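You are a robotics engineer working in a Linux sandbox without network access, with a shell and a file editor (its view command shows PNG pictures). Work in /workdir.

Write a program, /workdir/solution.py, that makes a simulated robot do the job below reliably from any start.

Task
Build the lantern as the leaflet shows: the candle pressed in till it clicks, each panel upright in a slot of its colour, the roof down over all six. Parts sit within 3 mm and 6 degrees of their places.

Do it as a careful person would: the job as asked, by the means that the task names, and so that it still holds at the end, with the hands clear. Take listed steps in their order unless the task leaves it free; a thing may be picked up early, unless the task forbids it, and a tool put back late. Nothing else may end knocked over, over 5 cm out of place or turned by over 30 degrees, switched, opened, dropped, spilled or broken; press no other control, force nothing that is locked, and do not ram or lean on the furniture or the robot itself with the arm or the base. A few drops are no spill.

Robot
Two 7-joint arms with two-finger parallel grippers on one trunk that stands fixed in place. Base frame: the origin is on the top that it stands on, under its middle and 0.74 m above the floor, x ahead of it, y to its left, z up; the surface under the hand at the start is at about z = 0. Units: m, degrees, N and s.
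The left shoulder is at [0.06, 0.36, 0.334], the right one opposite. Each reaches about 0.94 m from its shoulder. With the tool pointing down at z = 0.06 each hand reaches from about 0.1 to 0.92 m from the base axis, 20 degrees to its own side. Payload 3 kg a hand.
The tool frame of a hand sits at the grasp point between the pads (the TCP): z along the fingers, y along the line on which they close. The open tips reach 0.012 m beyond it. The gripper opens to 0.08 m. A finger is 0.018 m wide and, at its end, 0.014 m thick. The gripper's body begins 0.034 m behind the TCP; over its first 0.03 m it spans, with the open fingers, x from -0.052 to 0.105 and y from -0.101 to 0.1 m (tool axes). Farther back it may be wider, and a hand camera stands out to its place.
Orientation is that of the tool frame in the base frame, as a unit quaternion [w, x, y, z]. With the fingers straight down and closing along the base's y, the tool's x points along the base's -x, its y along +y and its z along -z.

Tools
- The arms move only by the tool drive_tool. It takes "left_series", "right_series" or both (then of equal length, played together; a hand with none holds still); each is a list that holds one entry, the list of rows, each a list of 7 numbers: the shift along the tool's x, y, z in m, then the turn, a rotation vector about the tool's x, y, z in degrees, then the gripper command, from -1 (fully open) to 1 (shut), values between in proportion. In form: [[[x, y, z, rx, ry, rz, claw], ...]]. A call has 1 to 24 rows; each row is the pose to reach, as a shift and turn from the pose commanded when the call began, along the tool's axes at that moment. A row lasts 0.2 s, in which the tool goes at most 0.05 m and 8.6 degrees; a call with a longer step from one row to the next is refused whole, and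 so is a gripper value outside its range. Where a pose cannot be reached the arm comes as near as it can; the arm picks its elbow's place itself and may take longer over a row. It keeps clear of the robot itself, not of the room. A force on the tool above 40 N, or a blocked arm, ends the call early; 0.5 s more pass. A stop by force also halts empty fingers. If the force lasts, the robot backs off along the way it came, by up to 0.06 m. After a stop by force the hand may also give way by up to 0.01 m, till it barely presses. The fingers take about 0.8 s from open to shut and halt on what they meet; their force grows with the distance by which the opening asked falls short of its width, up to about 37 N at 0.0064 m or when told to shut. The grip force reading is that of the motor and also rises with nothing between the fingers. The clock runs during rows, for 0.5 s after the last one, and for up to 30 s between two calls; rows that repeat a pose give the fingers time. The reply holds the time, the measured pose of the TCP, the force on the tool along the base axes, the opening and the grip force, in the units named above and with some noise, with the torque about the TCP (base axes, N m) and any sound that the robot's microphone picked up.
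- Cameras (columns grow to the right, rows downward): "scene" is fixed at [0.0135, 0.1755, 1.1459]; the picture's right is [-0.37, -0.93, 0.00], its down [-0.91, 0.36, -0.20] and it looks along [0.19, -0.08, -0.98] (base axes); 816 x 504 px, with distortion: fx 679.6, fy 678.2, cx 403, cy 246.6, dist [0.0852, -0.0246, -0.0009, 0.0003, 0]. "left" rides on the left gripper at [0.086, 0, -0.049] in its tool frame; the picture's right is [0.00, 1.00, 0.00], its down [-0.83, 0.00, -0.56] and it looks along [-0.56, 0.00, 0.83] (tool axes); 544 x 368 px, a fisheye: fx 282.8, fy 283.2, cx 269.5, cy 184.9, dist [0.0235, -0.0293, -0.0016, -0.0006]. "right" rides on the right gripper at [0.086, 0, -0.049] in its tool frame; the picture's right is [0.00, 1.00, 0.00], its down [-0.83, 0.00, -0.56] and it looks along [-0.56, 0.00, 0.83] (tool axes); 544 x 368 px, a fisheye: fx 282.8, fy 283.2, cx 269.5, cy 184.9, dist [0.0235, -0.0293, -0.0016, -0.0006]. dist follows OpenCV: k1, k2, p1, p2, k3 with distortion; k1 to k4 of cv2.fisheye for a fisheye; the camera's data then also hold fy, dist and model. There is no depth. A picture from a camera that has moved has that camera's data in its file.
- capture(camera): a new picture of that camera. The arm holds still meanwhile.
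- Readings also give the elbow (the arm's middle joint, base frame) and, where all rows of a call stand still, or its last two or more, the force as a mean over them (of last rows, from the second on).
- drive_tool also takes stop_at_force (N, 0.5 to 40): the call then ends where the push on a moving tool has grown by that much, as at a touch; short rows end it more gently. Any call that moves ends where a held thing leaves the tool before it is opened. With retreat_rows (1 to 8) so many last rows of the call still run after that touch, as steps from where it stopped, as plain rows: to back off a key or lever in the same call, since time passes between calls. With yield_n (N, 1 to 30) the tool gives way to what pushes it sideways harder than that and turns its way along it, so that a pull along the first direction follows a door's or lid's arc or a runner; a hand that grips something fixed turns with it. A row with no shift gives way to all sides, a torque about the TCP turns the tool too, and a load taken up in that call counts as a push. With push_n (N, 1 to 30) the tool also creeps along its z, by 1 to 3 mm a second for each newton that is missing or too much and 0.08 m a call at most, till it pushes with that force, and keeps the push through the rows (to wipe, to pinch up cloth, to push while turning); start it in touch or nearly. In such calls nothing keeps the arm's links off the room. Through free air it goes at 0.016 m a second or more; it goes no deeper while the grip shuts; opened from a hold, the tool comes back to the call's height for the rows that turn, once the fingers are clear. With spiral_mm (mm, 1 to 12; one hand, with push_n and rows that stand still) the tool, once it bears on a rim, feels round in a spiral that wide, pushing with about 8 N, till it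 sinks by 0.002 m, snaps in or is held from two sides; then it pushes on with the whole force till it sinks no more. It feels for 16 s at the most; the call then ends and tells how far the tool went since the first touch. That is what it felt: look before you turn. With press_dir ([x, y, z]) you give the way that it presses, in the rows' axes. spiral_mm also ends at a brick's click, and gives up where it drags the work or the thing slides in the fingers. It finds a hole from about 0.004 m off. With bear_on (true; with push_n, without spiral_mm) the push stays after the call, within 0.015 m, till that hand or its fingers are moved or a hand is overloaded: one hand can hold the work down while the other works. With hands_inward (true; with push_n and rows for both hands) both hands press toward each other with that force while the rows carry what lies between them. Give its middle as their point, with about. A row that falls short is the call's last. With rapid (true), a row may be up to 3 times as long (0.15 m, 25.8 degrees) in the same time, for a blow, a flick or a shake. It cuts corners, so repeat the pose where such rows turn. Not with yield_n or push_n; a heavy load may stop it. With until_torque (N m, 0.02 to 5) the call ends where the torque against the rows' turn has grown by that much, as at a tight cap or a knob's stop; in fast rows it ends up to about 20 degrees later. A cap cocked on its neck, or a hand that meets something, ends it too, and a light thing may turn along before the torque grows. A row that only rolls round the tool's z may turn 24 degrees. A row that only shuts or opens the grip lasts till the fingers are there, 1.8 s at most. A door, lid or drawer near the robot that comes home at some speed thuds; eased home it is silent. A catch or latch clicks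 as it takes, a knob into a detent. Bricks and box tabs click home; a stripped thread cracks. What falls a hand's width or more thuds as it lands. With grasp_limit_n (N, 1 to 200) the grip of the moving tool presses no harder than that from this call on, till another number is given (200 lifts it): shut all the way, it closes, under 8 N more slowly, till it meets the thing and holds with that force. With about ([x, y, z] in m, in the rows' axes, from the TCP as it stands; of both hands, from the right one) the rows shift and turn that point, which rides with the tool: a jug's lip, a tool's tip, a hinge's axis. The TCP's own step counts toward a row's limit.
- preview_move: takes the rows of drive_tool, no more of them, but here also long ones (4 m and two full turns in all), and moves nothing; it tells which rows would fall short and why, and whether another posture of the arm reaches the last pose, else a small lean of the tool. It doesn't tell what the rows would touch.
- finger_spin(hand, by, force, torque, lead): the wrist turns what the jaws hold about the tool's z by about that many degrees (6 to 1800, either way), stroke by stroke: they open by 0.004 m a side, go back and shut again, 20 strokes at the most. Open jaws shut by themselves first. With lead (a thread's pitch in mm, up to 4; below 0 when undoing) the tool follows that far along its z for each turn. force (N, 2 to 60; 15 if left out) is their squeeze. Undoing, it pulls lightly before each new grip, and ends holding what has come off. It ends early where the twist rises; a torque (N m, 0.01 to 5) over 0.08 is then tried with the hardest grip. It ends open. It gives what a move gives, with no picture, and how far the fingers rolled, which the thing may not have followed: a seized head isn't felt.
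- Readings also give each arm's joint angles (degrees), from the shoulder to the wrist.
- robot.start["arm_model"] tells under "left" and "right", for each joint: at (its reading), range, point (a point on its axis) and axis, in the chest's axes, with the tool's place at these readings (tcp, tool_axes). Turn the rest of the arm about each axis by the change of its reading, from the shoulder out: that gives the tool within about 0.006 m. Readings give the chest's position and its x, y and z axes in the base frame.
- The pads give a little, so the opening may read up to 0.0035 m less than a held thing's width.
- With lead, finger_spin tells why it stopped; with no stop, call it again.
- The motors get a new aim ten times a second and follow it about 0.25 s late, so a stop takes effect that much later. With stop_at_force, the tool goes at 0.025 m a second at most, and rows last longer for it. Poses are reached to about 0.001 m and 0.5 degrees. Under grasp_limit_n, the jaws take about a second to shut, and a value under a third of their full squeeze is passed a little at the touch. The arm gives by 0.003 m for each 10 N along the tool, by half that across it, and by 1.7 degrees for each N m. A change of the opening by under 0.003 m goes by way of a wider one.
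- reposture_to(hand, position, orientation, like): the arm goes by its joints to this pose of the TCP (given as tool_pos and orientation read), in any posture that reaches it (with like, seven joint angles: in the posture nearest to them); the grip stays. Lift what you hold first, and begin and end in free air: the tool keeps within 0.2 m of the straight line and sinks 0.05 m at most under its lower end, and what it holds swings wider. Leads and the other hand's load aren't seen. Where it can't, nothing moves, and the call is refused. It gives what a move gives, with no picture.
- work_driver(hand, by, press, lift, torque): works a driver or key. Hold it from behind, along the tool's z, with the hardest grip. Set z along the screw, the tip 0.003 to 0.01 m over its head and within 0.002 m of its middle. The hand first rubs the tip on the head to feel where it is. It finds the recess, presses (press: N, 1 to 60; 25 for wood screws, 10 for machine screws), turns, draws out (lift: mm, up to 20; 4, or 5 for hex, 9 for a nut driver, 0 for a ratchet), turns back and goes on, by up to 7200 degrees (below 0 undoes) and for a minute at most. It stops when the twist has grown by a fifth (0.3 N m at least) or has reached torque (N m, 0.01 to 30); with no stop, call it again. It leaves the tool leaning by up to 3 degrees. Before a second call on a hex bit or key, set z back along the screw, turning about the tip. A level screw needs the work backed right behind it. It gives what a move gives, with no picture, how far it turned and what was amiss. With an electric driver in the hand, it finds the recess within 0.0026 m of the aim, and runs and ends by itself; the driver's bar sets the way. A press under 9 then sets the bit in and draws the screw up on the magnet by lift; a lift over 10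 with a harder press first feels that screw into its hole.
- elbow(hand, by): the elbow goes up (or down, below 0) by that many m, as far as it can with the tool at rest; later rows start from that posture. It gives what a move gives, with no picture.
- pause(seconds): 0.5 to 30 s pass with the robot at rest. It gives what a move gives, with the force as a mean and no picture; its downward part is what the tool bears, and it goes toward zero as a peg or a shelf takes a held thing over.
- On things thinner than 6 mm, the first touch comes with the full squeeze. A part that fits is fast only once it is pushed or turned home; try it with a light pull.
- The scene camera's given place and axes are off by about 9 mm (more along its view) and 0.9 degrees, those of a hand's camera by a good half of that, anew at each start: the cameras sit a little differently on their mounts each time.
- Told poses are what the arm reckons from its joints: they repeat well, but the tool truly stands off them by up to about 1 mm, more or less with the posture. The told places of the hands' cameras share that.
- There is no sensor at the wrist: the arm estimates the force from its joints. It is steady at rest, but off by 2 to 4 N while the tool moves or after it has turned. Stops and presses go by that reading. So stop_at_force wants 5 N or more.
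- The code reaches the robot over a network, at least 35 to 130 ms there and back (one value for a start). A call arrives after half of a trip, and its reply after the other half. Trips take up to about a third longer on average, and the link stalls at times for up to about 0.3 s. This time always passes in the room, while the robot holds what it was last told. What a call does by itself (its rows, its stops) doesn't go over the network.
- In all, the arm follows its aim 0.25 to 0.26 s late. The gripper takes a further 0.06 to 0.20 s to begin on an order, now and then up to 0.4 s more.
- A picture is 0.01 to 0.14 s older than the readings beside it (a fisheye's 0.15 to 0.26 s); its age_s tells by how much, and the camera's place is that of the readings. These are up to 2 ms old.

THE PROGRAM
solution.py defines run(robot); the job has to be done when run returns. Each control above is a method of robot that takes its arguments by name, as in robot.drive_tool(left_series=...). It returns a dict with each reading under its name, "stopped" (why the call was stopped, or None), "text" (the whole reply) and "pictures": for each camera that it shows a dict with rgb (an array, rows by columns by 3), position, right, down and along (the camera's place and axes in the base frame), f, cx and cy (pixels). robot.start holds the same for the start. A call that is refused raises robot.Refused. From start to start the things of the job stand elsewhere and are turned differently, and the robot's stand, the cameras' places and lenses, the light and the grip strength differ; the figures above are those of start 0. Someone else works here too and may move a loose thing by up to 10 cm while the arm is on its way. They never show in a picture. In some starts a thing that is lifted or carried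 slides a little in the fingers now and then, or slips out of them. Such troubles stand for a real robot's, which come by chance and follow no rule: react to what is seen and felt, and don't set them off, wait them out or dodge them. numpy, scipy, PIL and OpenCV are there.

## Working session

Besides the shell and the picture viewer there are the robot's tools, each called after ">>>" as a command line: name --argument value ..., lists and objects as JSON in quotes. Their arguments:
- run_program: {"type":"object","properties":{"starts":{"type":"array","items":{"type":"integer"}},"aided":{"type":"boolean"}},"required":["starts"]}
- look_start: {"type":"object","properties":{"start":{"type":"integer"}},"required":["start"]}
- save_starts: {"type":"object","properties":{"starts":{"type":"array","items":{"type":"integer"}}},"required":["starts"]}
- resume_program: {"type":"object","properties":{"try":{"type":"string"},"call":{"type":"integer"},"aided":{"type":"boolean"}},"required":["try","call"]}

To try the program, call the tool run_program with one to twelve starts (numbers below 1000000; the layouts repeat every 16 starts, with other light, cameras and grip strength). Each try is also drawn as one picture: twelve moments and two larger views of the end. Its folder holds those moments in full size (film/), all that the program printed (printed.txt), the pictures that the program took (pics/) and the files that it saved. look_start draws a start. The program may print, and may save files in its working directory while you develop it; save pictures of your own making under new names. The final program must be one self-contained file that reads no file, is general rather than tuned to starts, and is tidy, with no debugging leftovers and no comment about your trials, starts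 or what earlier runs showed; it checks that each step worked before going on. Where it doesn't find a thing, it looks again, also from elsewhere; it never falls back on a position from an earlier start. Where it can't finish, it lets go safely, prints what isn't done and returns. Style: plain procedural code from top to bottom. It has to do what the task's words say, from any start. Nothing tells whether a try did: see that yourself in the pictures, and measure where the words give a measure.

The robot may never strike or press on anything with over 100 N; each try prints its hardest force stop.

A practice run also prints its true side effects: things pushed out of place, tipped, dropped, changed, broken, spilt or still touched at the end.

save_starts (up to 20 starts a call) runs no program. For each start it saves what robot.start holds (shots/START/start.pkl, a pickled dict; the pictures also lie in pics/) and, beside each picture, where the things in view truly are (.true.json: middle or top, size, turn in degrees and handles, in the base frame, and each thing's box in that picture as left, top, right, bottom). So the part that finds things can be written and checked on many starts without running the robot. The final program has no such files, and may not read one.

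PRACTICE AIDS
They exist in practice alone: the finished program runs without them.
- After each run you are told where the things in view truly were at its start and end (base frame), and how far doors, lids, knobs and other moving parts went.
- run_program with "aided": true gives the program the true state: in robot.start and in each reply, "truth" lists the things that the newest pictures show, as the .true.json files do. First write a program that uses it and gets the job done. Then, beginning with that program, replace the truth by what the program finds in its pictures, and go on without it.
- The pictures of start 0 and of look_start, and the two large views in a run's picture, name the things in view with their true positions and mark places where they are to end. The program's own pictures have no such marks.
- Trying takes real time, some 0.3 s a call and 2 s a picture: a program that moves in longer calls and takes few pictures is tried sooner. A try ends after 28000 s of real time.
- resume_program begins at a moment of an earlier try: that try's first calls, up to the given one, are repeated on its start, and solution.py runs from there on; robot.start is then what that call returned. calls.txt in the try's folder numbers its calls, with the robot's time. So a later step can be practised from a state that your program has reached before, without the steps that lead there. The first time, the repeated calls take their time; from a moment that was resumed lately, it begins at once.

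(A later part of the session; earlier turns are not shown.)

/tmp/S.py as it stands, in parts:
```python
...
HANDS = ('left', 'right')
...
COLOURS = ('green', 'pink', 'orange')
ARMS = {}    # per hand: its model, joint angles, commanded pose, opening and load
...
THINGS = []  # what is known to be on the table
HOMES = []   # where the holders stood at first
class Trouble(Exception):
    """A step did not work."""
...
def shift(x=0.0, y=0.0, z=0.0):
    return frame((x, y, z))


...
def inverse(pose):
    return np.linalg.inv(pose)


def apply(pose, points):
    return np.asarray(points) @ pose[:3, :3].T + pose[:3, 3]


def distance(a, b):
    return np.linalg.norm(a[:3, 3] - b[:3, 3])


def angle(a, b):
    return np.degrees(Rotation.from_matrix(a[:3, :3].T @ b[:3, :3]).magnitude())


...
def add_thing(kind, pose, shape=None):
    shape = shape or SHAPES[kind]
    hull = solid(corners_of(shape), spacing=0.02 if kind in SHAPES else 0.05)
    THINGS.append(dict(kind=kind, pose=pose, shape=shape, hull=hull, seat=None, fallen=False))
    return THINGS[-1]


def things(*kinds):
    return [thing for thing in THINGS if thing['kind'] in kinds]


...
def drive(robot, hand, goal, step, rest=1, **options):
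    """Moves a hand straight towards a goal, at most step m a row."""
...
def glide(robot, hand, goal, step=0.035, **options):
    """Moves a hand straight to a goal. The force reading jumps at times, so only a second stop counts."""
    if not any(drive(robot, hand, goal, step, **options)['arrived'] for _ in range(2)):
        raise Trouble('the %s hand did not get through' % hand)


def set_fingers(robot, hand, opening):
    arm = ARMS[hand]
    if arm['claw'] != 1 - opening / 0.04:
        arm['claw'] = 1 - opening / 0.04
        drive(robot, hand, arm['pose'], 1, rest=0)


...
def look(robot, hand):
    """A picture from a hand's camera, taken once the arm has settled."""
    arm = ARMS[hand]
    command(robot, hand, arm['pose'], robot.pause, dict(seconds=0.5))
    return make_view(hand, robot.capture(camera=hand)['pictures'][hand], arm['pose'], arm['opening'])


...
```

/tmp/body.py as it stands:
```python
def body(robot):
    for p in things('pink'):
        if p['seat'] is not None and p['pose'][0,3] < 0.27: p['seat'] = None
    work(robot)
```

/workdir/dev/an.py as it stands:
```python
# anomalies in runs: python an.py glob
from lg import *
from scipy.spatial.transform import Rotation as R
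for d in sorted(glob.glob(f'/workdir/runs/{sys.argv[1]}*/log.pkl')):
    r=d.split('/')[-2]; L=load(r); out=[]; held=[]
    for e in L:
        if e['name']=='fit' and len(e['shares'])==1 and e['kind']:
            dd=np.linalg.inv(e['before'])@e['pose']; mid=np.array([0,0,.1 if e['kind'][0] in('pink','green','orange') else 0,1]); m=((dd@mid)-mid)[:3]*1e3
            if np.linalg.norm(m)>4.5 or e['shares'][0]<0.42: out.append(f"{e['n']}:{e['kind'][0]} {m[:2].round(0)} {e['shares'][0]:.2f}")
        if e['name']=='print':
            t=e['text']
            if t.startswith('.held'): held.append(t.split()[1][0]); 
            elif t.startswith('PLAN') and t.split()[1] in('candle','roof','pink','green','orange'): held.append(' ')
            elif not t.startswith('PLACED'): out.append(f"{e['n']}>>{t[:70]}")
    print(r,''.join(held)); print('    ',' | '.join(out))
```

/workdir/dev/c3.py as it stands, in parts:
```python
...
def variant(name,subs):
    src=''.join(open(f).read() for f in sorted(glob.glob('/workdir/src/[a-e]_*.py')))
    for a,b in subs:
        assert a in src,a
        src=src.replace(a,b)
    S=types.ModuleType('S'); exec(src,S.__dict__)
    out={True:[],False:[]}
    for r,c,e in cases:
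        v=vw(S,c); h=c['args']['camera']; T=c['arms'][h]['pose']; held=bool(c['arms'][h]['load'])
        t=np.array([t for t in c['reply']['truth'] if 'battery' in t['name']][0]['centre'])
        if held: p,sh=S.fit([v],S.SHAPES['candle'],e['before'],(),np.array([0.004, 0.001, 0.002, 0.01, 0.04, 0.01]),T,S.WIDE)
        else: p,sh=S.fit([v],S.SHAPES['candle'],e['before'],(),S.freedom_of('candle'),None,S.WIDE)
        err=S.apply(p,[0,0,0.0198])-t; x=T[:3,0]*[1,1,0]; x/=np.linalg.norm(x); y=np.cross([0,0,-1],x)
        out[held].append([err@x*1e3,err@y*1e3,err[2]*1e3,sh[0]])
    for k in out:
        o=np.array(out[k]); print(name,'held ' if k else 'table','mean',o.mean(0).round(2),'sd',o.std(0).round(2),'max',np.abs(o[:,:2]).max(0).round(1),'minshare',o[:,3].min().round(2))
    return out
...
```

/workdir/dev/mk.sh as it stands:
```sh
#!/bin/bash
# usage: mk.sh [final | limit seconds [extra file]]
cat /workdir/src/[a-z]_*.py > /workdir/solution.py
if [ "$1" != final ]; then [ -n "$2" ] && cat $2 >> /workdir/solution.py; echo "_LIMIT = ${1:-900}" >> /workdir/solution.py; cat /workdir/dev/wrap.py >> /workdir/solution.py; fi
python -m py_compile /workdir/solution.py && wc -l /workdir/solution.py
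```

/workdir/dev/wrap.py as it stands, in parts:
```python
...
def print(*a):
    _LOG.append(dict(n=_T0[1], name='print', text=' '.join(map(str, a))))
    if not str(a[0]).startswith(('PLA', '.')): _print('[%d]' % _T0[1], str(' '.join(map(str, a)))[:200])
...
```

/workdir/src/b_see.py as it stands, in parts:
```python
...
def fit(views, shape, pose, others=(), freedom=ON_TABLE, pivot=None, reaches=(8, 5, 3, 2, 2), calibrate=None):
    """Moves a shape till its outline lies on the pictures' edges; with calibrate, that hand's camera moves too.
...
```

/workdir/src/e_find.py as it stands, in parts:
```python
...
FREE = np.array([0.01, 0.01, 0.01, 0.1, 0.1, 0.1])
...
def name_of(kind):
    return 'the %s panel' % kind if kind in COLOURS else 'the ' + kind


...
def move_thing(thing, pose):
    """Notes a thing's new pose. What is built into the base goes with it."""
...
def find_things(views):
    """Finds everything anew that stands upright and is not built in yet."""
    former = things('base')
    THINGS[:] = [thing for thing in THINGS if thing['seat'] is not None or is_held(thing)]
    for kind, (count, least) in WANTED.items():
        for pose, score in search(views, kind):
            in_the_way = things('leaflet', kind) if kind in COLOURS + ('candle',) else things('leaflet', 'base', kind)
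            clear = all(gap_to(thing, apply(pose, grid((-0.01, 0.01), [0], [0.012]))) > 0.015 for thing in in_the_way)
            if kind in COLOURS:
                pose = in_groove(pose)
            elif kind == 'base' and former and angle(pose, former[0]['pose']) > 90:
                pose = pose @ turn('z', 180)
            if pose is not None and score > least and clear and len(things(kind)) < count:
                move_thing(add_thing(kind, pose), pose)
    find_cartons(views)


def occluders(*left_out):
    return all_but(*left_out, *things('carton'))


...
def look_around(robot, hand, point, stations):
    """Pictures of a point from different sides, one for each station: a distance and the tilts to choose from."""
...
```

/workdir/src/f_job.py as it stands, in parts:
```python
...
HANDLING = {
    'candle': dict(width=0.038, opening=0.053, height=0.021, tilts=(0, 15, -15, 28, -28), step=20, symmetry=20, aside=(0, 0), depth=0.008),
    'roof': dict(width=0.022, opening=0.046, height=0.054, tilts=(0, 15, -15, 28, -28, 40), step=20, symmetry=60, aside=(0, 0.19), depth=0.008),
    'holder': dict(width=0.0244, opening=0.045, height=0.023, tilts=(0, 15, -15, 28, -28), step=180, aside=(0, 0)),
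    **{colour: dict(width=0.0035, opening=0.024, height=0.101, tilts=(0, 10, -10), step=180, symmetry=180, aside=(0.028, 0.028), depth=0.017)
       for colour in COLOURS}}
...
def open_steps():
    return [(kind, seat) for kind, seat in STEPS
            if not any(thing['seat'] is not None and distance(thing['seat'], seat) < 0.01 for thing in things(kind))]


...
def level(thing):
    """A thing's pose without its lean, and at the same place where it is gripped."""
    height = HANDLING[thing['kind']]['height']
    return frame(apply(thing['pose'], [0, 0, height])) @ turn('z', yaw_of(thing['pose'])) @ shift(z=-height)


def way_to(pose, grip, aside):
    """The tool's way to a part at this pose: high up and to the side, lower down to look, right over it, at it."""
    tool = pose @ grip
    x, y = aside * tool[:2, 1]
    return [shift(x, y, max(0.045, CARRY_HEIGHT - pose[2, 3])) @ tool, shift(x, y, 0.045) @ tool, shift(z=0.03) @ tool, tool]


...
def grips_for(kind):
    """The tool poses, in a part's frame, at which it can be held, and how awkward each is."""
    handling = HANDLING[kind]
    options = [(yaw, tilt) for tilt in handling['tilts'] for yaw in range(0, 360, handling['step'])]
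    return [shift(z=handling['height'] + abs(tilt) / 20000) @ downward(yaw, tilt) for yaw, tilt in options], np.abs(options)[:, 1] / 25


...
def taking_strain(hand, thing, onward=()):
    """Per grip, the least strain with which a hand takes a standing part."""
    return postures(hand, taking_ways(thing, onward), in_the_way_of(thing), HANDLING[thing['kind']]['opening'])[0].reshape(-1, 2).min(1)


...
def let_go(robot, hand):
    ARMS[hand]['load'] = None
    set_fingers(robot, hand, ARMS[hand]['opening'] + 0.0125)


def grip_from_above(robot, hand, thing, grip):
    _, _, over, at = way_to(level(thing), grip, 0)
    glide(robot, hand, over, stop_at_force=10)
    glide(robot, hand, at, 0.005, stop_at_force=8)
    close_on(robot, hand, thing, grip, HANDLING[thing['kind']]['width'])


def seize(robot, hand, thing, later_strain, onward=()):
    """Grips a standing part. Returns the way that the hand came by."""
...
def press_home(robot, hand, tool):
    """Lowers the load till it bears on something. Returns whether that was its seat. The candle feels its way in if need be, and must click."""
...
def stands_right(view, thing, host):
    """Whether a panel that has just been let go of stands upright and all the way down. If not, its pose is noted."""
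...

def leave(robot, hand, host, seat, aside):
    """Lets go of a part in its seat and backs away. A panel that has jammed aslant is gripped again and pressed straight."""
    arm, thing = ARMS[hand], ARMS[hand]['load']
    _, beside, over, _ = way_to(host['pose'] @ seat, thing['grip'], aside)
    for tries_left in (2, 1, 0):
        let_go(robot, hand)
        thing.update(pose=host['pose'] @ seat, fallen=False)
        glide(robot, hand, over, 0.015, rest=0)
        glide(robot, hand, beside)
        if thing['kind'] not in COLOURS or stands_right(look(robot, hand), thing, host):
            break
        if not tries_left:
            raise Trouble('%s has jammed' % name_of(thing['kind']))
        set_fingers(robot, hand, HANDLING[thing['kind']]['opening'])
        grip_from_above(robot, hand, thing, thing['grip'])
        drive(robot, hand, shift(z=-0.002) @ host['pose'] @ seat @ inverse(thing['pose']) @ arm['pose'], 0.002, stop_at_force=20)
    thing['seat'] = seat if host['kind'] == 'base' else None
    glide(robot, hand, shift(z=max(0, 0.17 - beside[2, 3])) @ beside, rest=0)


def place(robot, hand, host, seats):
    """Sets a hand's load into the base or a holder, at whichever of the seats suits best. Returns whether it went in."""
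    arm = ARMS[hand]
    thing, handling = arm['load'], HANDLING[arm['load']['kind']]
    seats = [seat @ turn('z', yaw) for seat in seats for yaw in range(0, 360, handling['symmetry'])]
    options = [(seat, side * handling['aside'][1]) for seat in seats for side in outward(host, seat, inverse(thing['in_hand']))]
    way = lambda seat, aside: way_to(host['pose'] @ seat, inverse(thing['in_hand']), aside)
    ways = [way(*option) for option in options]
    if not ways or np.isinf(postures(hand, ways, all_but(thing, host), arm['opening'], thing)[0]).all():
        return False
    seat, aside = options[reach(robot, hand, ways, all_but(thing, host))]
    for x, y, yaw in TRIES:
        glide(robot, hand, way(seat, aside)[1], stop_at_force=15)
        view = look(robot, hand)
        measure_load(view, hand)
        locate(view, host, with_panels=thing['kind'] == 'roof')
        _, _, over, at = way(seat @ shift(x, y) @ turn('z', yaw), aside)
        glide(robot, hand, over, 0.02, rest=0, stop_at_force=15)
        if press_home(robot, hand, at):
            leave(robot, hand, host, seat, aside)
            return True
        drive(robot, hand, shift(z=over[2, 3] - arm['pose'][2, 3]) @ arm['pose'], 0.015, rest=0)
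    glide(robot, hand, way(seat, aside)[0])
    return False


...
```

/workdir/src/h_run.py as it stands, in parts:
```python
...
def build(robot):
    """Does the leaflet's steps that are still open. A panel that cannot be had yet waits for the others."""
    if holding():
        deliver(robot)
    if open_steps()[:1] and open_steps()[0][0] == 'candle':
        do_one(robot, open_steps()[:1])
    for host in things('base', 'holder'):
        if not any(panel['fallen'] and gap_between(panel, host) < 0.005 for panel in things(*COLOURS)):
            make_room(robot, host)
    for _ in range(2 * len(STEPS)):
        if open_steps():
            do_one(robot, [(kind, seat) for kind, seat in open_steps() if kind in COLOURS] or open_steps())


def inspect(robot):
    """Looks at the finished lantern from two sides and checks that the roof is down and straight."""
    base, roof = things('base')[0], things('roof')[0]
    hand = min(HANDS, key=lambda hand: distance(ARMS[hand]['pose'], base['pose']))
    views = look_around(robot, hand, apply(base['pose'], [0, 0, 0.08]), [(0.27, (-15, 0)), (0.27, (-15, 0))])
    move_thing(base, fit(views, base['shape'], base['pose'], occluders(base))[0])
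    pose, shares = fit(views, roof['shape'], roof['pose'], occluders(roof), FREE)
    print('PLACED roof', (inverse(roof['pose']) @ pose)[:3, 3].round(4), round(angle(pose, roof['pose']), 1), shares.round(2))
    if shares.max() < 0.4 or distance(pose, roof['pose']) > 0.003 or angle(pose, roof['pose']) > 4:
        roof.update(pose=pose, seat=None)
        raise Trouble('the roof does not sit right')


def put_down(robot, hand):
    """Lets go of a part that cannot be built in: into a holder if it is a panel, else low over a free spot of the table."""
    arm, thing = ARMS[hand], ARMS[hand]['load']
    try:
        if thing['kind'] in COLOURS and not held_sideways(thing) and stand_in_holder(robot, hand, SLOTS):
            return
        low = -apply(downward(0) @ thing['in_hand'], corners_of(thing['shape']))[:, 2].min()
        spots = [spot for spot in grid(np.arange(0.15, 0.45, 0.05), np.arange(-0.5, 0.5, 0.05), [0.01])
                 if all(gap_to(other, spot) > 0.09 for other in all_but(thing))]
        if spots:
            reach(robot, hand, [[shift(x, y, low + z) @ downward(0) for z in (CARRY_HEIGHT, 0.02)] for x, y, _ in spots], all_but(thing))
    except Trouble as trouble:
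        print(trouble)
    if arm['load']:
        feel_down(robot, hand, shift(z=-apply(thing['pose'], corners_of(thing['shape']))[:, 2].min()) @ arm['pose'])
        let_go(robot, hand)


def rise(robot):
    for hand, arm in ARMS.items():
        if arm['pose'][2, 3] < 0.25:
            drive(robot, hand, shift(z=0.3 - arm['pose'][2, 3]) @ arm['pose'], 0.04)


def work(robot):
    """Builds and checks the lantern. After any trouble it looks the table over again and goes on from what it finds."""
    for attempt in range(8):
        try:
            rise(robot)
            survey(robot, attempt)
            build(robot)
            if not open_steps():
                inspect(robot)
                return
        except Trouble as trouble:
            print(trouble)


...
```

>>> run_program --starts '[118,119,120,121,122,128]'

```text
start 118: the program ran to its end; ended at 488 s after 252 calls; force stops 0; side effects: none; picture: runs/030_start118/film.png
truly, at the start (base frame, m): lantern base middle [0.335, -0.149, 0.012], turned -130.0 degrees; pink panel middle [0.294, 0.039, 0.064], turned -65.0 degrees; orange panel middle [0.22, 0.195, 0.064], turned -65.0 degrees; green panel middle [0.384, 0.197, 0.064], turned -90.0 degrees; pink panel middle [0.383, 0.111, 0.064], turned -90.0 degrees; orange panel middle [0.383, 0.025, 0.064], turned -90.0 degrees; green panel middle [0.257, 0.117, 0.064], turned -65.0 degrees; lantern roof middle [0.404, -0.539, 0.034], turned 47.0 degrees; battery candle middle [0.163, -0.175, 0.02], turned -88.0 degrees; leaflet middle [0.598, -0.039, 0.133], turned -93.0 degrees; candle carton middle [0.64, 0.335, 0.035], turned -84.0 degrees; panel holder middle [0.383, 0.111, 0.012], turned -90.0 degrees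; lantern kit carton middle [0.63, -0.595, 0.075], turned -94.0 degrees; panel holder middle [0.257, 0.117, 0.012], turned -65.0 degrees
truly, at the end (base frame, m): lantern base middle [0.335, -0.148, 0.012], turned -130.0 degrees; pink panel middle [0.295, -0.114, 0.064], turned -130.0 degrees; orange panel middle [0.385, -0.13, 0.064], turned -70.0 degrees; green panel middle [0.327, -0.2, 0.064], turned 170.0 degrees; pink panel middle [0.375, -0.181, 0.064], turned -130.0 degrees; orange panel middle [0.286, -0.166, 0.064], turned -69.0 degrees; green panel middle [0.345, -0.096, 0.064], turned -10.0 degrees; lantern roof middle [0.334, -0.147, 0.147], turned 111.0 degrees; battery candle middle [0.335, -0.148, 0.026], turned -53.0 degrees; panel holder middle [0.256, 0.117, 0.012], turned -65.0 degrees; panel holder middle [0.384, 0.111, 0.012], turned -91.0 degrees; leaflet middle [0.598, -0.039, 0.133], turned -93.0 degrees
calls 252 wall 422 began 15:20:52 built 8

start 119: the program ran to its end; ended at 990 s after 591 calls; force stops 0; side effects: none; picture: runs/030_start119/film.png
truly, at the start (base frame, m): lantern base middle [0.267, -0.175, 0.012], turned 46.0 degrees; pink panel middle [0.171, 0.024, 0.064], turned -104.0 degrees; orange panel middle [0.213, 0.19, 0.064], turned -104.0 degrees; green panel middle [0.368, 0.214, 0.064], turned -89.0 degrees; pink panel middle [0.369, 0.128, 0.064], turned -89.0 degrees; orange panel middle [0.37, 0.042, 0.064], turned -89.0 degrees; green panel middle [0.192, 0.107, 0.064], turned -104.0 degrees; lantern roof middle [0.416, -0.585, 0.034], turned 85.0 degrees; battery candle middle [0.244, -0.388, 0.02], turned -137.0 degrees; leaflet middle [0.594, -0.156, 0.133], turned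 -91.0 degrees; panel holder middle [0.369, 0.128, 0.012], turned -89.0 degrees; candle carton middle [0.64, 0.285, 0.035], turned -84.0 degrees; lantern kit carton middle [0.63, -0.645, 0.075], turned -94.0 degrees
truly, at the end (base frame, m): lantern base middle [0.268, -0.176, 0.012], turned 46.0 degrees; pink panel middle [0.229, -0.138, 0.064], turned -134.0 degrees; orange panel middle [0.217, -0.19, 0.064], turned 106.0 degrees; green panel middle [0.28, -0.123, 0.064], turned 166.0 degrees; lantern roof middle [0.267, -0.172, 0.147], turned -134.0 degrees; salt cup middle [0.28, 0.75, 0.018], turned -90.0 degrees; cardamom cup middle [0.26, 0.845, 0.018], turned -90.0 degrees; turmeric cup middle [0.35, 0.825, 0.018], turned -90.0 degrees; chili cup middle [0.37, 0.735, 0.018], turned -90.0 degrees; mustard seed cup middle [0.35, 0.915, 0.018], turned -90.0 degrees; cumin cup middle [0.435, 0.865, 0.018], turned -90.0 degrees; panel holder middle [0.191, 0.107, 0.012], turned -104.0 degrees; panel holder middle [0.367, 0.128, 0.012], turned -89.0 degrees; leaflet middle [0.594, -0.156, 0.133], turned -91.0 degrees
[233] the roof is not where it was
[290] the roof does not sit right
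[342] the base or the leaflet is not to be seen
[392] the base or the leaflet is not to be seen
[442] the base or the leaflet is not to be seen
[492] the base or the leaflet is not to be seen
[542] the base or the leaflet is not to be seen
[591] the base or the leaflet is not to be seen
[591] Not done: the roof.
calls 591 wall 815 began 15:20:54 built 7

start 120: the program ran to its end; ended at 542 s after 272 calls; force stops 0; side effects: none; picture: runs/030_start120/film.png
truly, at the start (base frame, m): lantern base middle [0.181, -0.156, 0.012], turned -98.0 degrees; pink panel middle [0.25, 0.039, 0.064], turned -80.0 degrees; orange panel middle [0.221, 0.209, 0.064], turned -80.0 degrees; green panel middle [0.348, 0.255, 0.064], turned -83.0 degrees; pink panel middle [0.358, 0.17, 0.064], turned -83.0 degrees; orange panel middle [0.368, 0.084, 0.064], turned -83.0 degrees; green panel middle [0.235, 0.124, 0.064], turned -80.0 degrees; lantern roof middle [0.242, -0.463, 0.034], turned 56.0 degrees; battery candle middle [0.355, -0.167, 0.02], turned -122.0 degrees; candle carton middle [0.59, 0.335, 0.035], turned -84.0 degrees; leaflet middle [0.537, -0.054, 0.133], turned -97.0 degrees; panel holder middle [0.358, 0.17, 0.012], turned -83.0 degrees; panel holder middle [0.235, 0.124, 0.012], turned -80.0 degrees; lantern kit carton middle [0.58, -0.595, 0.075], turned -94.0 degrees
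truly, at the end (base frame, m): lantern base middle [0.24, -0.12, 0.012], turned -98.0 degrees; pink panel middle [0.292, -0.127, 0.064], turned -98.0 degrees; orange panel middle [0.272, -0.079, 0.064], turned -38.0 degrees; green panel middle [0.219, -0.072, 0.064], turned -158.0 degrees; pink panel middle [0.188, -0.113, 0.064], turned -98.0 degrees; orange panel middle [0.208, -0.162, 0.064], turned -38.0 degrees; green panel middle [0.259, -0.169, 0.064], turned -157.0 degrees; lantern roof middle [0.239, -0.12, 0.147], turned 142.0 degrees; battery candle middle [0.24, -0.12, 0.026], turned -159.0 degrees; panel holder middle [0.234, 0.124, 0.012], turned -80.0 degrees; panel holder middle [0.357, 0.17, 0.012], turned -83.0 degrees; leaflet middle [0.537, -0.054, 0.133], turned -97.0 degrees
calls 272 wall 487 began 15:20:55 built 8

start 121: the program ran to its end; ended at 593 s after 314 calls; force stops 0; side effects: none; picture: runs/030_start121/film.png
truly, at the start (base frame, m): lantern base middle [0.175, -0.173, 0.012], turned 157.0 degrees; pink panel middle [0.177, 0.026, 0.064], turned -88.0 degrees; orange panel middle [0.171, 0.198, 0.064], turned -88.0 degrees; green panel middle [0.352, 0.261, 0.064], turned -72.0 degrees; pink panel middle [0.378, 0.179, 0.064], turned -72.0 degrees; orange panel middle [0.404, 0.097, 0.064], turned -72.0 degrees; green panel middle [0.174, 0.112, 0.064], turned -88.0 degrees; lantern roof middle [0.351, -0.458, 0.034], turned -77.0 degrees; battery candle middle [0.329, -0.05, 0.02], turned 10.0 degrees; leaflet middle [0.571, -0.136, 0.133], turned -87.0 degrees; candle carton middle [0.64, 0.435, 0.035], turned -84.0 degrees; lantern kit carton middle [0.63, -0.495, 0.075], turned -94.0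 degrees; panel holder middle [0.378, 0.179, 0.012], turned -72.0 degrees
truly, at the end (base frame, m): lantern base middle [0.233, -0.138, 0.012], turned 159.0 degrees; pink panel middle [0.252, -0.089, 0.064], turned -21.0 degrees; orange panel middle [0.2, -0.097, 0.064], turned -142.0 degrees; green panel middle [0.181, -0.145, 0.064], turned -81.0 degrees; pink panel middle [0.214, -0.187, 0.064], turned -21.0 degrees; orange panel middle [0.266, -0.179, 0.064], turned -141.0 degrees; green panel middle [0.285, -0.13, 0.064], turned -82.0 degrees; lantern roof middle [0.234, -0.138, 0.147], turned -21.0 degrees; battery candle middle [0.233, -0.138, 0.026], turned -37.0 degrees; panel holder middle [0.174, 0.111, 0.012], turned -89.0 degrees; panel holder middle [0.379, 0.179, 0.012], turned -72.0 degrees
[56] the candle is not where it was
calls 314 wall 511 began 15:21:16 built 8

start 122: the program ran to its end; ended at 526 s after 281 calls; force stops 0; side effects: none; picture: runs/030_start122/film.png
truly, at the start (base frame, m): lantern base middle [0.274, -0.122, 0.012], turned -128.0 degrees; pink panel middle [0.296, 0.201, 0.064], turned -73.0 degrees; orange panel middle [0.247, 0.366, 0.064], turned -73.0 degrees; green panel middle [0.383, 0.346, 0.064], turned -90.0 degrees; pink panel middle [0.383, 0.26, 0.064], turned -90.0 degrees; orange panel middle [0.383, 0.174, 0.064], turned -90.0 degrees; green panel middle [0.272, 0.284, 0.064], turned -73.0 degrees; lantern roof middle [0.221, -0.428, 0.034], turned 57.0 degrees; battery candle middle [0.416, -0.458, 0.02], turned -111.0 degrees; candle carton middle [0.64, 0.435, 0.035], turned -84.0 degrees; panel holder middle [0.383, 0.26, 0.012], turned -90.0 degrees; leaflet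 middle [0.546, 0.005, 0.133], turned -90.0 degrees; panel holder middle [0.272, 0.284, 0.012], turned -73.0 degrees; lantern kit carton middle [0.63, -0.495, 0.075], turned -94.0 degrees
truly, at the end (base frame, m): lantern base middle [0.274, -0.122, 0.012], turned -128.0 degrees; pink panel middle [0.233, -0.089, 0.064], turned -128.0 degrees; orange panel middle [0.322, -0.103, 0.064], turned 112.0 degrees; green panel middle [0.267, -0.174, 0.064], turned 172.0 degrees; pink panel middle [0.315, -0.154, 0.064], turned -128.0 degrees; orange panel middle [0.224, -0.142, 0.064], turned -68.0 degrees; green panel middle [0.282, -0.071, 0.064], turned -8.0 degrees; lantern roof middle [0.272, -0.123, 0.147], turned 52.0 degrees; leaflet middle [0.546, 0.005, 0.133], turned -90.0 degrees; saffron box middle [0.2, -0.995, 0.01], turned -82.0 degrees; cardamom box middle [0.32, -1.015, 0.01], turned -96.0 degrees; gift card carton middle [0.64, -0.845, 0.055], turned -86.0 degrees; panel holder middle [0.381, 0.26, 0.012], turned -90.0 degrees; panel holder middle [0.298, 0.292, 0.012], turned -85.0 degrees
calls 281 wall 445 began 15:21:17 built 8

start 128: the program ran to its end; ended at 479 s after 268 calls; force stops 0; side effects: none; picture: runs/030_start128/film.png
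truly, at the start (base frame, m): lantern base middle [0.354, 0.044, 0.012], turned -178.0 degrees; pink panel middle [0.252, 0.201, 0.064], turned -88.0 degrees; orange panel middle [0.247, 0.373, 0.064], turned -88.0 degrees; green panel middle [0.374, 0.426, 0.064], turned -89.0 degrees; pink panel middle [0.376, 0.34, 0.064], turned -89.0 degrees; orange panel middle [0.378, 0.254, 0.064], turned -89.0 degrees; green panel middle [0.25, 0.287, 0.064], turned -88.0 degrees; lantern roof middle [0.337, -0.39, 0.034], turned 140.0 degrees; battery candle middle [0.157, -0.108, 0.02], turned -159.0 degrees; leaflet middle [0.603, 0.052, 0.133], turned -87.0 degrees; panel holder middle [0.376, 0.34, 0.012], turned -89.0 degrees; candle carton middle [0.64, 0.485, 0.035], turned -84.0 degrees; panel holder middle [0.25, 0.287, 0.012], turned -88.0 degrees
truly, at the end (base frame, m): lantern base middle [0.354, 0.044, 0.012], turned -178.0 degrees; pink panel middle [0.352, 0.096, 0.064], turned -178.0 degrees; orange panel middle [0.308, 0.068, 0.064], turned 62.0 degrees; green panel middle [0.399, 0.072, 0.064], turned 122.0 degrees; pink panel middle [0.356, -0.009, 0.064], turned -178.0 degrees; orange panel middle [0.4, 0.019, 0.064], turned -118.0 degrees; green panel middle [0.31, 0.015, 0.064], turned -58.0 degrees; lantern roof middle [0.354, 0.044, 0.147], turned -118.0 degrees; battery candle middle [0.354, 0.044, 0.026], turned -177.0 degrees; leaflet middle [0.603, 0.052, 0.133], turned -87.0 degrees; panel holder middle [0.279, 0.288, 0.012], turned -100.0 degrees; saffron box middle [0.2, -0.945, 0.01], turned -82.0 degrees; panel holder middle [0.376, 0.34, 0.012], turned -88.0 degrees; cardamom box middle [0.32, -0.965, 0.01], turned -96.0 degrees
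calls 268 wall 434 began 15:20:55 built 8
```

```bash
cd /workdir/dev; python an.py 030 | cut -c1-700
```

```text
030_start118  c o p g o p g r
     96:orange [-1. -0.] 0.66 | 146:green [-0.  0.] 0.30
030_start119  c o p g o p g  r
     100:orange [-1. -1.] 0.60 | 150:green [-1.  0.] 0.41 | 233:roof [26. -4.] 0.02 | 233>>the roof is not where it was | 290>>the roof does not sit right | 342>>the base or the leaflet is not to be seen | 392>>the base or the leaflet is not to be seen | 442>>the base or the leaflet is not to be seen | 492>>the base or the leaflet is not to be seen | 542>>the base or the leaflet is not to be seen | 591>>the base or the leaflet is not to be seen | 591>>Not done: the roof.
030_start120  c o p g o p g r
     72>>PLAN drag base [ 0.2  0.3  0.4 20.  20.   3.2] [0.061 0.035] 0 13.9
030_start121   c o p g o p g r
     56:candle [0. 0.] 0.00 | 56>>the candle is not where it was | 106>>PLAN drag base [ 3.3  0.5  0.3  0.4 20.  20. ] [0.061 0.035] 0 15.1
030_start122  c o p g o p g r
     75>>PLAN drag holder [ 0.3  0.2 20. ] [0.029 0.009] -12 5.0 | 116:orange [1. 0.] 0.59 | 169:green [ 1. -1.] 0.35
030_start128  c o p g o p g r
     71>>PLAN drag holder [ 3.7  0.4 20. ] [0.03  0.001] -12 5.1
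```

```bash
cd /workdir/dev; python lg.py 030_start119 262 291 | cut -c1-190; for d in ../runs/0{22,24,28,30}_*; do r=$(basename $d); echo $r $(python lg.py $r | grep "PLACED roof" | cut -c1-100); done; python lg.py 030_start119 pics 2 $(python lg.py 030_start119 262 291 | grep capture | cut -d' ' -f1 | tr '\n' ' ')
```

```text
262 repos r [0.5163, -0.3457, 0.2895] F [1.0, 1.8, 1.1] op 0.0456 t 488.7  
263 repos r [0.4649, -0.5064, 0.2008] F [-1.4, 0.1, -2.7] op 0.0456 t 490.7  
264 drive r [0.4629, -0.5078, 0.0999] F [-0.3, 1.1, 1.8] op 0.0456 t 496.2  
265 pause r [0.4629, -0.5077, 0.0999] F [-0.2, 0.5, 1.4] op 0.0456 t 497.3  
266 capture right
266    fit ['roof'] [ 464.3 -507.2   -0. ] 22.0 d [ 0.2 -0.3  0. ] [-0. -0.  0.] [0.99]
267 drive r [0.4645, -0.5065, 0.0855] F [1.2, -0.9, 0.4] op 0.0456 t 499.1  
268 drive r [0.4646, -0.5072, 0.0553] F [-1.3, 0.0, 0.4] op 0.0456 t 501.3  
269 drive r [0.4646, -0.5072, 0.0553] F [-0.6, 1.5, 0.5] op 0.0213 t 503.0  
270 drive r [0.4635, -0.5078, 0.0854] F [0.6, 0.3, -1.7] op 0.0213 t 504.4  
271 drive r [0.4638, -0.5068, 0.2006] F [0.4, -0.7, -3.3] op 0.0213 t 505.9  
272 repos r [0.4127, -0.3447, 0.2538] F [-0.7, 0.5, -1.3] op 0.0213 t 508.4  
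273 repos r [0.2476, 0.0128, 0.2138] F [1.0, -1.6, 2.5] op 0.0213 t 510.8  
274 drive r [0.2476, 0.0127, 0.2134] F [-1.6, 0.5, -1.0] op 0.0213 t 511.8  
275 pause r [0.2476, 0.0127, 0.2134] F [-1.8, 0.2, -1.4] op 0.0213 t 512.9  
276 capture right
276    fit ['roof'] [248.   12.6 158.6] 165.9 d [-0.4 -0.1  0.6] [-0.3 -0.  -0. ] [0.88]
276    >> .held roof [-0.0004 -0.0001  0.0006] 0.25612170540899015 0.8782608695652174
276    fit ['base'] [ 268.1 -176.3    0. ] 46.5 d [ 0.1 -0.6  0. ] [0.  0.  0.5] [0.75]
277 drive r [0.2689, -0.1758, 0.1973] F [1.8, 0.6, -0.7] op 0.0213 t 522.1  
278 drive r [0.268, -0.176, 0.1794] F [0.3, -1.7, -1.6] op 0.0213 t 523.8  
279 drive r [0.2674, -0.1755, 0.1682] F [0.0, 0.5, 1.1] op 0.0213 t 525.6 stopped in row 6 (right hand): the force on the tool changed by as much as was asked; the commanded pose now lies on
280 drive r [0.2674, -0.1755, 0.1683] F [-0.5, 0.9, 1.2] op 0.0343 t 526.7  
281 drive r [0.2676, -0.1774, 0.1978] F [-0.2, 2.1, -0.3] op 0.0343 t 527.9  
282 drive r [0.2475, 0.0132, 0.2134] F [-1.2, 0.3, 0.7] op 0.0343 t 529.9  
283 drive r [0.2466, 0.0125, 0.2133] F [-1.0, 2.8, 0.7] op 0.0343 t 530.6  
284 repos r [0.3118, -0.0519, 0.2217] F [-1.2, -1.4, 1.2] op 0.0343 t 534.0  
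285 repos r [0.3628, -0.1225, 0.2315] F [0.4, -1.3, 1.3] op 0.0343 t 537.2  
286 pause r [0.3627, -0.1224, 0.2315] F [0.3, -0.8, 1.8] op 0.0343 t 538.2  
287 capture right
288 repos r [0.362, -0.2311, 0.2317] F [0.5, -2.0, 0.9] op 0.0343 t 540.1  
289 pause r [0.3623, -0.2309, 0.2316] F [0.8, -1.4, 0.5] op 0.0343 t 541.1  
290 capture right
290    fit ['base'] [ 267.8 -176.8    0. ] 46.5 d [-0.5 -0.1  0. ] [ 0.  -0.  -0.1] [0.71 0.64]
290    fit ['roof'] [ 267.6 -172.4  113.5] 166.6 d [ 1.2 -4.2  0.5] [ 0.3 -0.3  0.1] [0.86 0.88]
290    >> PLACED roof [ 0.0012 -0.0042  0.0005] 0.4 [0.86 0.88]
290    >> the roof does not sit right
291 drive r [0.3615, -0.2309, 0.2997] F [0.7, -1.2, 0.5] op 0.0343 t 542.5  
022_start100 246 >> PLACED roof [ 0.0006 -0.0014 0.0012] 0.4 [0.8 0.77]
022_start101
022_start102 234 >> PLACED roof [0.0006 0.0018 0.0003] 0.9 [0.8 0.9]
022_start103 239 >> PLACED roof [-0.002 -0.0011 0.0017] 0.4 [0.8 0.81]
022_start104 244 >> PLACED roof [0.0015 0.0003 0.0007] 0.6 [0.76 0.92]
022_start105 247 >> PLACED roof [ 0.0006 -0.0002 0.0009] 0.5 [0.83 0.79]
024_start106 251 >> PLACED roof [0.0014 0.0003 0.0008] 0.3 [0.87 0.87]
024_start107 256 >> PLACED roof [-0.0007 -0.0007 0.0009] 0.3 [0.84 0.83]
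024_start108 226 >> PLACED roof [ 0.0006 -0.0017 0.0006] 0.8 [0.75 0.81]
024_start109 251 >> PLACED roof [ 0.0001 -0.0001 0.0003] 0.4 [0.85 0.74]
024_start110
024_start111 247 >> PLACED roof [-0.0016 -0.0015 0.0007] 0.5 [0.74 0.8 ]
028_start112
028_start113 270 >> PLACED roof [-0.0002 0.0013 0.0002] 0.2 [0.91 0.96]
028_start114 410 >> PLACED roof [-0.0008 0.0007 0.0004] 0.4 [0.89 0.88]
028_start115 265 >> PLACED roof [ 0.0003 0.0008 -0.0004] 0.4 [0.47 0.6 ]
028_start116 344 >> PLACED roof [-0.0003 -0.0007 0.0002] 0.4 [0.88 0.78]
028_start117 282 >> PLACED roof [0.0003 0.0006 0. ] 0.9 [0.76 0.82]
030_start118 252 >> PLACED roof [0.0014 0.0008 0.0002] 0.6 [0.85 0.96]
030_start119 290 >> PLACED roof [ 0.0012 -0.0042 0.0005] 0.4 [0.86 0.88]
030_start120 271 >> PLACED roof [ 0.0008 0.001 -0.0001] 0.9 [0.8 0.63]
030_start121 313 >> PLACED roof [-0.0005 -0.0001 -0. ] 0.4 [0.78 0.89]
030_start122 281 >> PLACED roof [-0.0011 -0.0009 0.0002] 0.3 [0.72 0.89]
030_start128 268 >> PLACED roof [0.0005 0.0003 0.0005] 0.2 [0.88 0.88]
```

View /workdir/view/a.png

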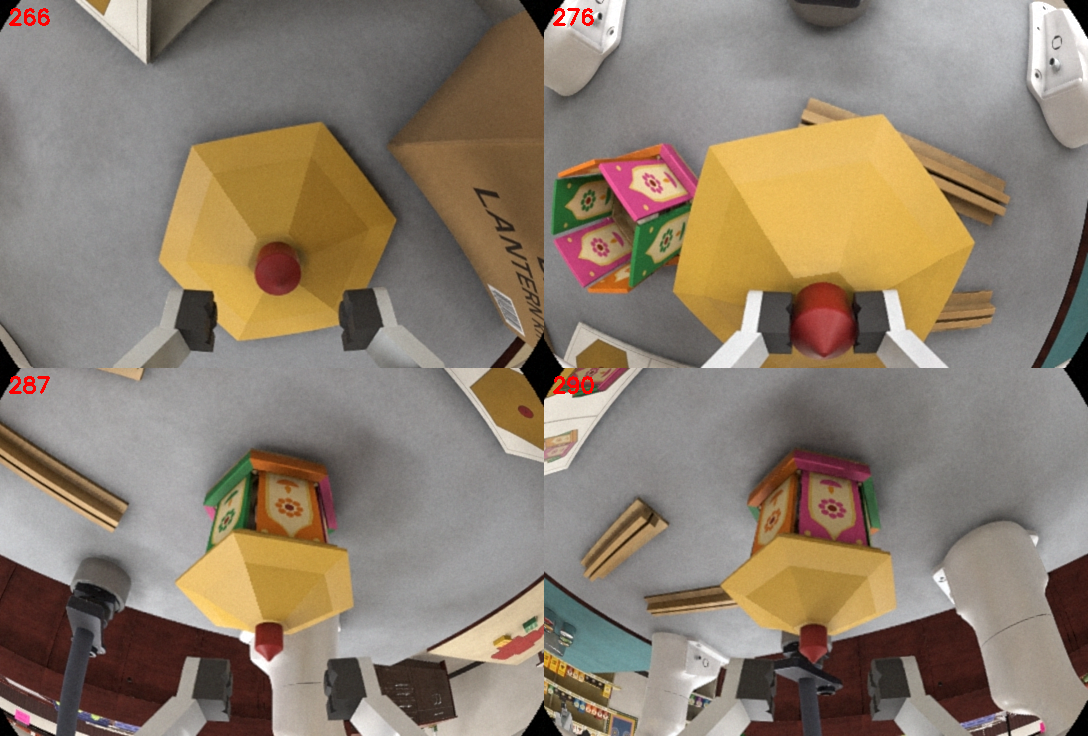

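```bash
cd /workdir; python - <<'E'
def sub(f,a,b):
    p='/workdir/src/'+f; s=open(p).read(); assert s.count(a)==1,(f,a,s.count(a)); open(p,'w').write(s.replace(a,b))
s=open('src/f_job.py').read()
a=s.index('def leave'); b=s.index('def place')
s=s[:a]+'''def leave(robot, hand, host, seat, aside=0.0):
    """Lets go of a part in its seat and backs away. A panel that has jammed aslant is gripped again and pressed straight."""
    arm, thing = ARMS[hand], ARMS[hand]['load']
    _, beside, over, _ = way_to(host['pose'] @ seat, thing['grip'], aside)
    for tries_left in (2, 1, 0):
        let_go(robot, hand)
        thing.update(pose=host['pose'] @ seat, fallen=False)
        glide(robot, hand, over, 0.015, rest=0)
        if thing['kind'] not in COLOURS:
            break
        glide(robot, hand, beside)
        if stands_right(look(robot, hand), thing, host):
            break
        if not tries_left:
            raise Trouble('%s has jammed' % name_of(thing['kind']))
        set_fingers(robot, hand, HANDLING[thing['kind']]['opening'])
        grip_from_above(robot, hand, thing, thing['grip'])
        drive(robot, hand, shift(z=-0.002) @ host['pose'] @ seat @ inverse(thing['pose']) @ arm['pose'], 0.002, stop_at_force=20)
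    thing['seat'] = seat if host['kind'] == 'base' else None
    drive(robot, hand, shift(z=max(0.02, 0.17 - arm['pose'][2, 3])) @ arm['pose'], 0.035, rest=0)


'''+s[b:]
open('src/f_job.py','w').write(s)
s=open('src/h_run.py').read()
a=s.index('def inspect'); b=s.index('def put_down')
s=s[:a]+'''def reseat(robot, roof, pose):
    """Lifts the roof a little from the pose that it has on the lantern, and sets it down where it belongs."""
    base, seat = things('base')[0], roof['seat']
    correction = inverse(level(dict(roof, pose=pose))) @ roof['pose']
    roof.update(pose=pose, seat=None)
    awkwardness = grips_for('roof')[1]
    hand = min(HANDS, key=lambda hand: (taking_strain(hand, roof) + awkwardness).min())
    tool = seize(robot, hand, roof, awkwardness)[-1]
    goal = level(roof) @ correction @ roof['grip']
    glide(robot, hand, shift(z=0.012) @ tool, 0.004)
    if not press_home(robot, hand, goal):
        raise Trouble('the roof does not go down')
    leave(robot, hand, base, seat)


def inspect(robot):
    """Looks at the finished lantern from two sides and checks that the roof is down, straight and in the middle."""
    base, roof = things('base')[0], things('roof')[0]
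    for limit in (0.002, 0.002, 0.0025):
        hand = min(HANDS, key=lambda hand: distance(ARMS[hand]['pose'], base['pose']))
        views = look_around(robot, hand, apply(base['pose'], [0, 0, 0.08]), [(0.27, (-15, 0))] * 2)
        move_thing(base, fit(views, base['shape'], base['pose'], occluders(base))[0])
        pose, shares = fit(views, roof['shape'], roof['pose'], occluders(roof), FREE)
        x, y, z = pose[:3, 3] - roof['pose'][:3, 3]
        print('PLACED roof', np.round([x, y, z], 4), round(angle(pose, roof['pose']), 1), shares.round(2))
        if shares.max() < 0.4:
            roof['seat'] = None
            break
        if np.hypot(x, y) < limit and abs(z) < 0.003 and angle(pose, roof['pose']) < 3.5:
            return
        reseat(robot, roof, pose)
    raise Trouble('the roof does not sit right')


'''+s[b:]
s=s.replace('''After any trouble it looks the table over again and goes on from what it finds."""''','''After any trouble it looks the table over again and goes on. Returns whether all is done."""''')
s=s.replace('''                inspect(robot)
                return
        except Trouble as trouble:
            print(trouble)
''','''                inspect(robot)
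                return True
        except Trouble as trouble:
            print(trouble)
    return False
''')
s=s.replace('''    work(robot)
    try:''','''    done = work(robot)
    try:''')
s=s.replace('''    if open_steps():
        print('Not done: %s.' % ', '.join(name_of(kind) for kind, _ in open_steps()))''','''    if not done:
        print('Not done: %s.' % (', '.join(name_of(kind) for kind, _ in open_steps()) or 'the check that the roof sits right'))''')
open('src/h_run.py','w').write(s)
sub('e_find.py','''                move_thing(add_thing(kind, pose), pose)
''','''                move_thing(add_thing(kind, pose), pose)
        if kind == 'base' and not things('base'):
            THINGS.extend(former)  # the roof hides it from above
''')
E
cd dev; cat > b4.py <<'E'
def body(robot):
    HOMES[:] = [h['pose'] for h in things('holder')]
    try:
        inspect(robot)
    except Trouble as t:
        print(t)
    rise(robot)
E
python res.py 030_start119 290 b4.py 1500
```

```text
1647 /workdir/solution.py
```

>>> resume_program --try "030_start119" --call 290

```text
start 119: the program ran to its end; ended at 588 s after 30 calls; force stops 0; side effects: none; picture: runs/031_start119/film.png
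truly, at the start (base frame, m): lantern base middle [0.267, -0.175, 0.012], turned 46.0 degrees; pink panel middle [0.171, 0.024, 0.064], turned -104.0 degrees; orange panel middle [0.213, 0.19, 0.064], turned -104.0 degrees; green panel middle [0.368, 0.214, 0.064], turned -89.0 degrees; pink panel middle [0.369, 0.128, 0.064], turned -89.0 degrees; orange panel middle [0.37, 0.042, 0.064], turned -89.0 degrees; green panel middle [0.192, 0.107, 0.064], turned -104.0 degrees; lantern roof middle [0.416, -0.585, 0.034], turned 85.0 degrees; battery candle middle [0.244, -0.388, 0.02], turned -137.0 degrees; leaflet middle [0.594, -0.156, 0.133], turned -91.0 degrees; panel holder middle [0.369, 0.128, 0.012], turned -89.0 degrees; candle carton middle [0.64, 0.285, 0.035], turned -84.0 degrees; lantern kit carton middle [0.63, -0.645, 0.075], turned -94.0 degrees
truly, at the end (base frame, m): lantern base middle [0.268, -0.176, 0.012], turned 46.0 degrees; pink panel middle [0.306, -0.212, 0.064], turned -134.0 degrees; orange panel middle [0.318, -0.162, 0.064], turned -74.0 degrees; green panel middle [0.255, -0.227, 0.064], turned 166.0 degrees; pink panel middle [0.23, -0.139, 0.064], turned -134.0 degrees; orange panel middle [0.217, -0.19, 0.064], turned 106.0 degrees; green panel middle [0.28, -0.125, 0.064], turned 166.0 degrees; lantern roof middle [0.268, -0.177, 0.147], turned -134.0 degrees; leaflet middle [0.594, -0.156, 0.133], turned -91.0 degrees; lantern kit carton middle [0.63, -0.645, 0.075], turned -94.0 degrees; panel holder middle [0.191, 0.107, 0.012], turned -104.0 degrees; panel holder middle [0.367, 0.128, 0.012], turned -89.0 degrees
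calls 30 wall 32 began 15:42:58 built 8
```

```bash
cd /workdir/dev; python lg.py 031_start119 0 100 | grep -v -E "pause|capture" | cut -c1-150
```

```text
1 repos r [0.3623, -0.2309, 0.2317] F [0.6, -1.4, 0.7] op 0.0343 t 542.1  
4 repos r [0.3214, -0.144, 0.2377] F [-0.3, -2.1, 1.6] op 0.0343 t 545.3  
5 repos r [0.2684, -0.0677, 0.2316] F [-0.8, -1.3, 0.6] op 0.0343 t 547.1  
7    fit ['base'] [ 267.9 -176.5    0. ] 46.2 d [-0.2  0.   0. ] [ 0.   0.  -0.3] [0.65 0.71]
7    fit ['roof'] [ 267.6 -172.1  113.4] 166.6 d [ 1.3 -4.2  0.4] [0.5 0.  0.4] [0.85 0.87]
7    >> PLACED roof [-0.0003  0.0044  0.0004] 0.6 [0.85 0.87]
8 drive l [0.2291, 0.7778, 0.2914] F [5.4, 0.5, 1.6] op 0.0456 t 553.4  
9 repos r [0.482, -0.3784, 0.2625] F [0.4, -1.8, 0.8] op 0.0343 t 556.0  
10 repos r [0.2915, -0.7821, 0.2577] F [-0.1, 0.5, -1.1] op 0.0343 t 558.6  
11 repos l [0.4995, 0.3732, 0.366] F [3.2, 0.0, 0.8] op 0.0456 t 563.3  
12 repos l [0.2672, -0.1713, 0.2121] F [1.8, 1.0, 0.7] op 0.0456 t 565.3  
13 drive l [0.2683, -0.172, 0.2133] F [0.1, 2.0, 0.6] op 0.0456 t 567.0  
15    fit ['roof'] [ 266.7 -172.   113.4] 166.5 d [0.9 0.2 0. ] [ 0.  -0.  -0.1] [0.97]
16 drive l [0.2666, -0.1716, 0.1972] F [-1.0, 0.2, 0.1] op 0.0456 t 569.9  
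17 drive l [0.2666, -0.1718, 0.1668] F [1.2, -1.3, 0.8] op 0.0456 t 571.8  
18 drive l [0.2666, -0.1718, 0.1668] F [0.9, -0.8, 0.2] op 0.0213 t 573.1  
19 drive l [0.2666, -0.1712, 0.1794] F [1.2, -2.4, -3.4] op 0.0213 t 574.6  
20 drive l [0.2679, -0.1765, 0.1795] F [-0.7, 2.7, 0.6] op 0.0213 t 575.8  
21 drive l [0.2677, -0.1767, 0.1669] F [0.2, -2.9, 0.9] op 0.0213 t 577.9 stopped in row 7 (left hand): the force on the tool changed by as much as wa
22 drive l [0.2669, -0.1761, 0.1669] F [0.6, -2.9, 0.8] op 0.0343 t 578.9  
23 drive l [0.2682, -0.1766, 0.1968] F [1.4, -3.0, 0.7] op 0.0343 t 580.0  
24 drive l [0.2681, -0.1767, 0.2166] F [1.8, -3.4, 0.6] op 0.0343 t 580.8  
25 repos l [0.3009, -0.1193, 0.2544] F [0.0, -1.6, 0.0] op 0.0343 t 581.9  
28 repos l [0.3002, -0.2337, 0.2541] F [0.2, -1.2, 0.2] op 0.0343 t 586.7  
30    fit ['base'] [ 267. -176.    0.] 46.4 d [-0.3  1.   0. ] [-0.  -0.   0.2] [0.73 0.75]
30    fit ['roof'] [ 267.1 -176.7  113.3] 166.1 d [-0.2  0.7  0.3] [ 0.4 -0.2 -0.3] [0.89 0.88]
30    >> PLACED roof [ 0.0001 -0.0007  0.0003] 0.5 [0.89 0.88]
```

```bash
cd /workdir/dev; cat > b5.py <<'E'
def body(robot):
    HOMES[:] = [h['pose'] for h in things('holder')]
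    things('roof')[0]['seat'] = None
    print('done', work(robot))
    rise(robot)
E
python res.py 030_start119 290 b5.py 700
```

```text
1645 /workdir/solution.py
```

>>> resume_program --try "030_start119" --call 290

```text
start 119: the program ran to its end; ended at 696 s after 91 calls; force stops 0; side effects: none; picture: runs/032_start119/film.png
truly, at the start (base frame, m): lantern base middle [0.267, -0.175, 0.012], turned 46.0 degrees; pink panel middle [0.171, 0.024, 0.064], turned -104.0 degrees; orange panel middle [0.213, 0.19, 0.064], turned -104.0 degrees; green panel middle [0.368, 0.214, 0.064], turned -89.0 degrees; pink panel middle [0.369, 0.128, 0.064], turned -89.0 degrees; orange panel middle [0.37, 0.042, 0.064], turned -89.0 degrees; green panel middle [0.192, 0.107, 0.064], turned -104.0 degrees; lantern roof middle [0.416, -0.585, 0.034], turned 85.0 degrees; battery candle middle [0.244, -0.388, 0.02], turned -137.0 degrees; leaflet middle [0.594, -0.156, 0.133], turned -91.0 degrees; panel holder middle [0.369, 0.128, 0.012], turned -89.0 degrees; candle carton middle [0.64, 0.285, 0.035], turned -84.0 degrees; lantern kit carton middle [0.63, -0.645, 0.075], turned -94.0 degrees
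truly, at the end (base frame, m): lantern base middle [0.268, -0.176, 0.012], turned 46.0 degrees; pink panel middle [0.306, -0.212, 0.064], turned -134.0 degrees; orange panel middle [0.318, -0.162, 0.064], turned -74.0 degrees; green panel middle [0.256, -0.227, 0.064], turned 166.0 degrees; pink panel middle [0.23, -0.139, 0.064], turned -134.0 degrees; orange panel middle [0.217, -0.191, 0.064], turned 106.0 degrees; green panel middle [0.28, -0.125, 0.064], turned 166.0 degrees; lantern roof middle [0.268, -0.176, 0.147], turned -134.0 degrees; leaflet middle [0.594, -0.156, 0.133], turned -91.0 degrees; lantern kit carton middle [0.63, -0.645, 0.075], turned -94.0 degrees; panel holder middle [0.191, 0.107, 0.012], turned -104.0 degrees; panel holder middle [0.367, 0.128, 0.012], turned -89.0 degrees
[91] done True
calls 91 wall 102 began 15:44:16 built 8
```

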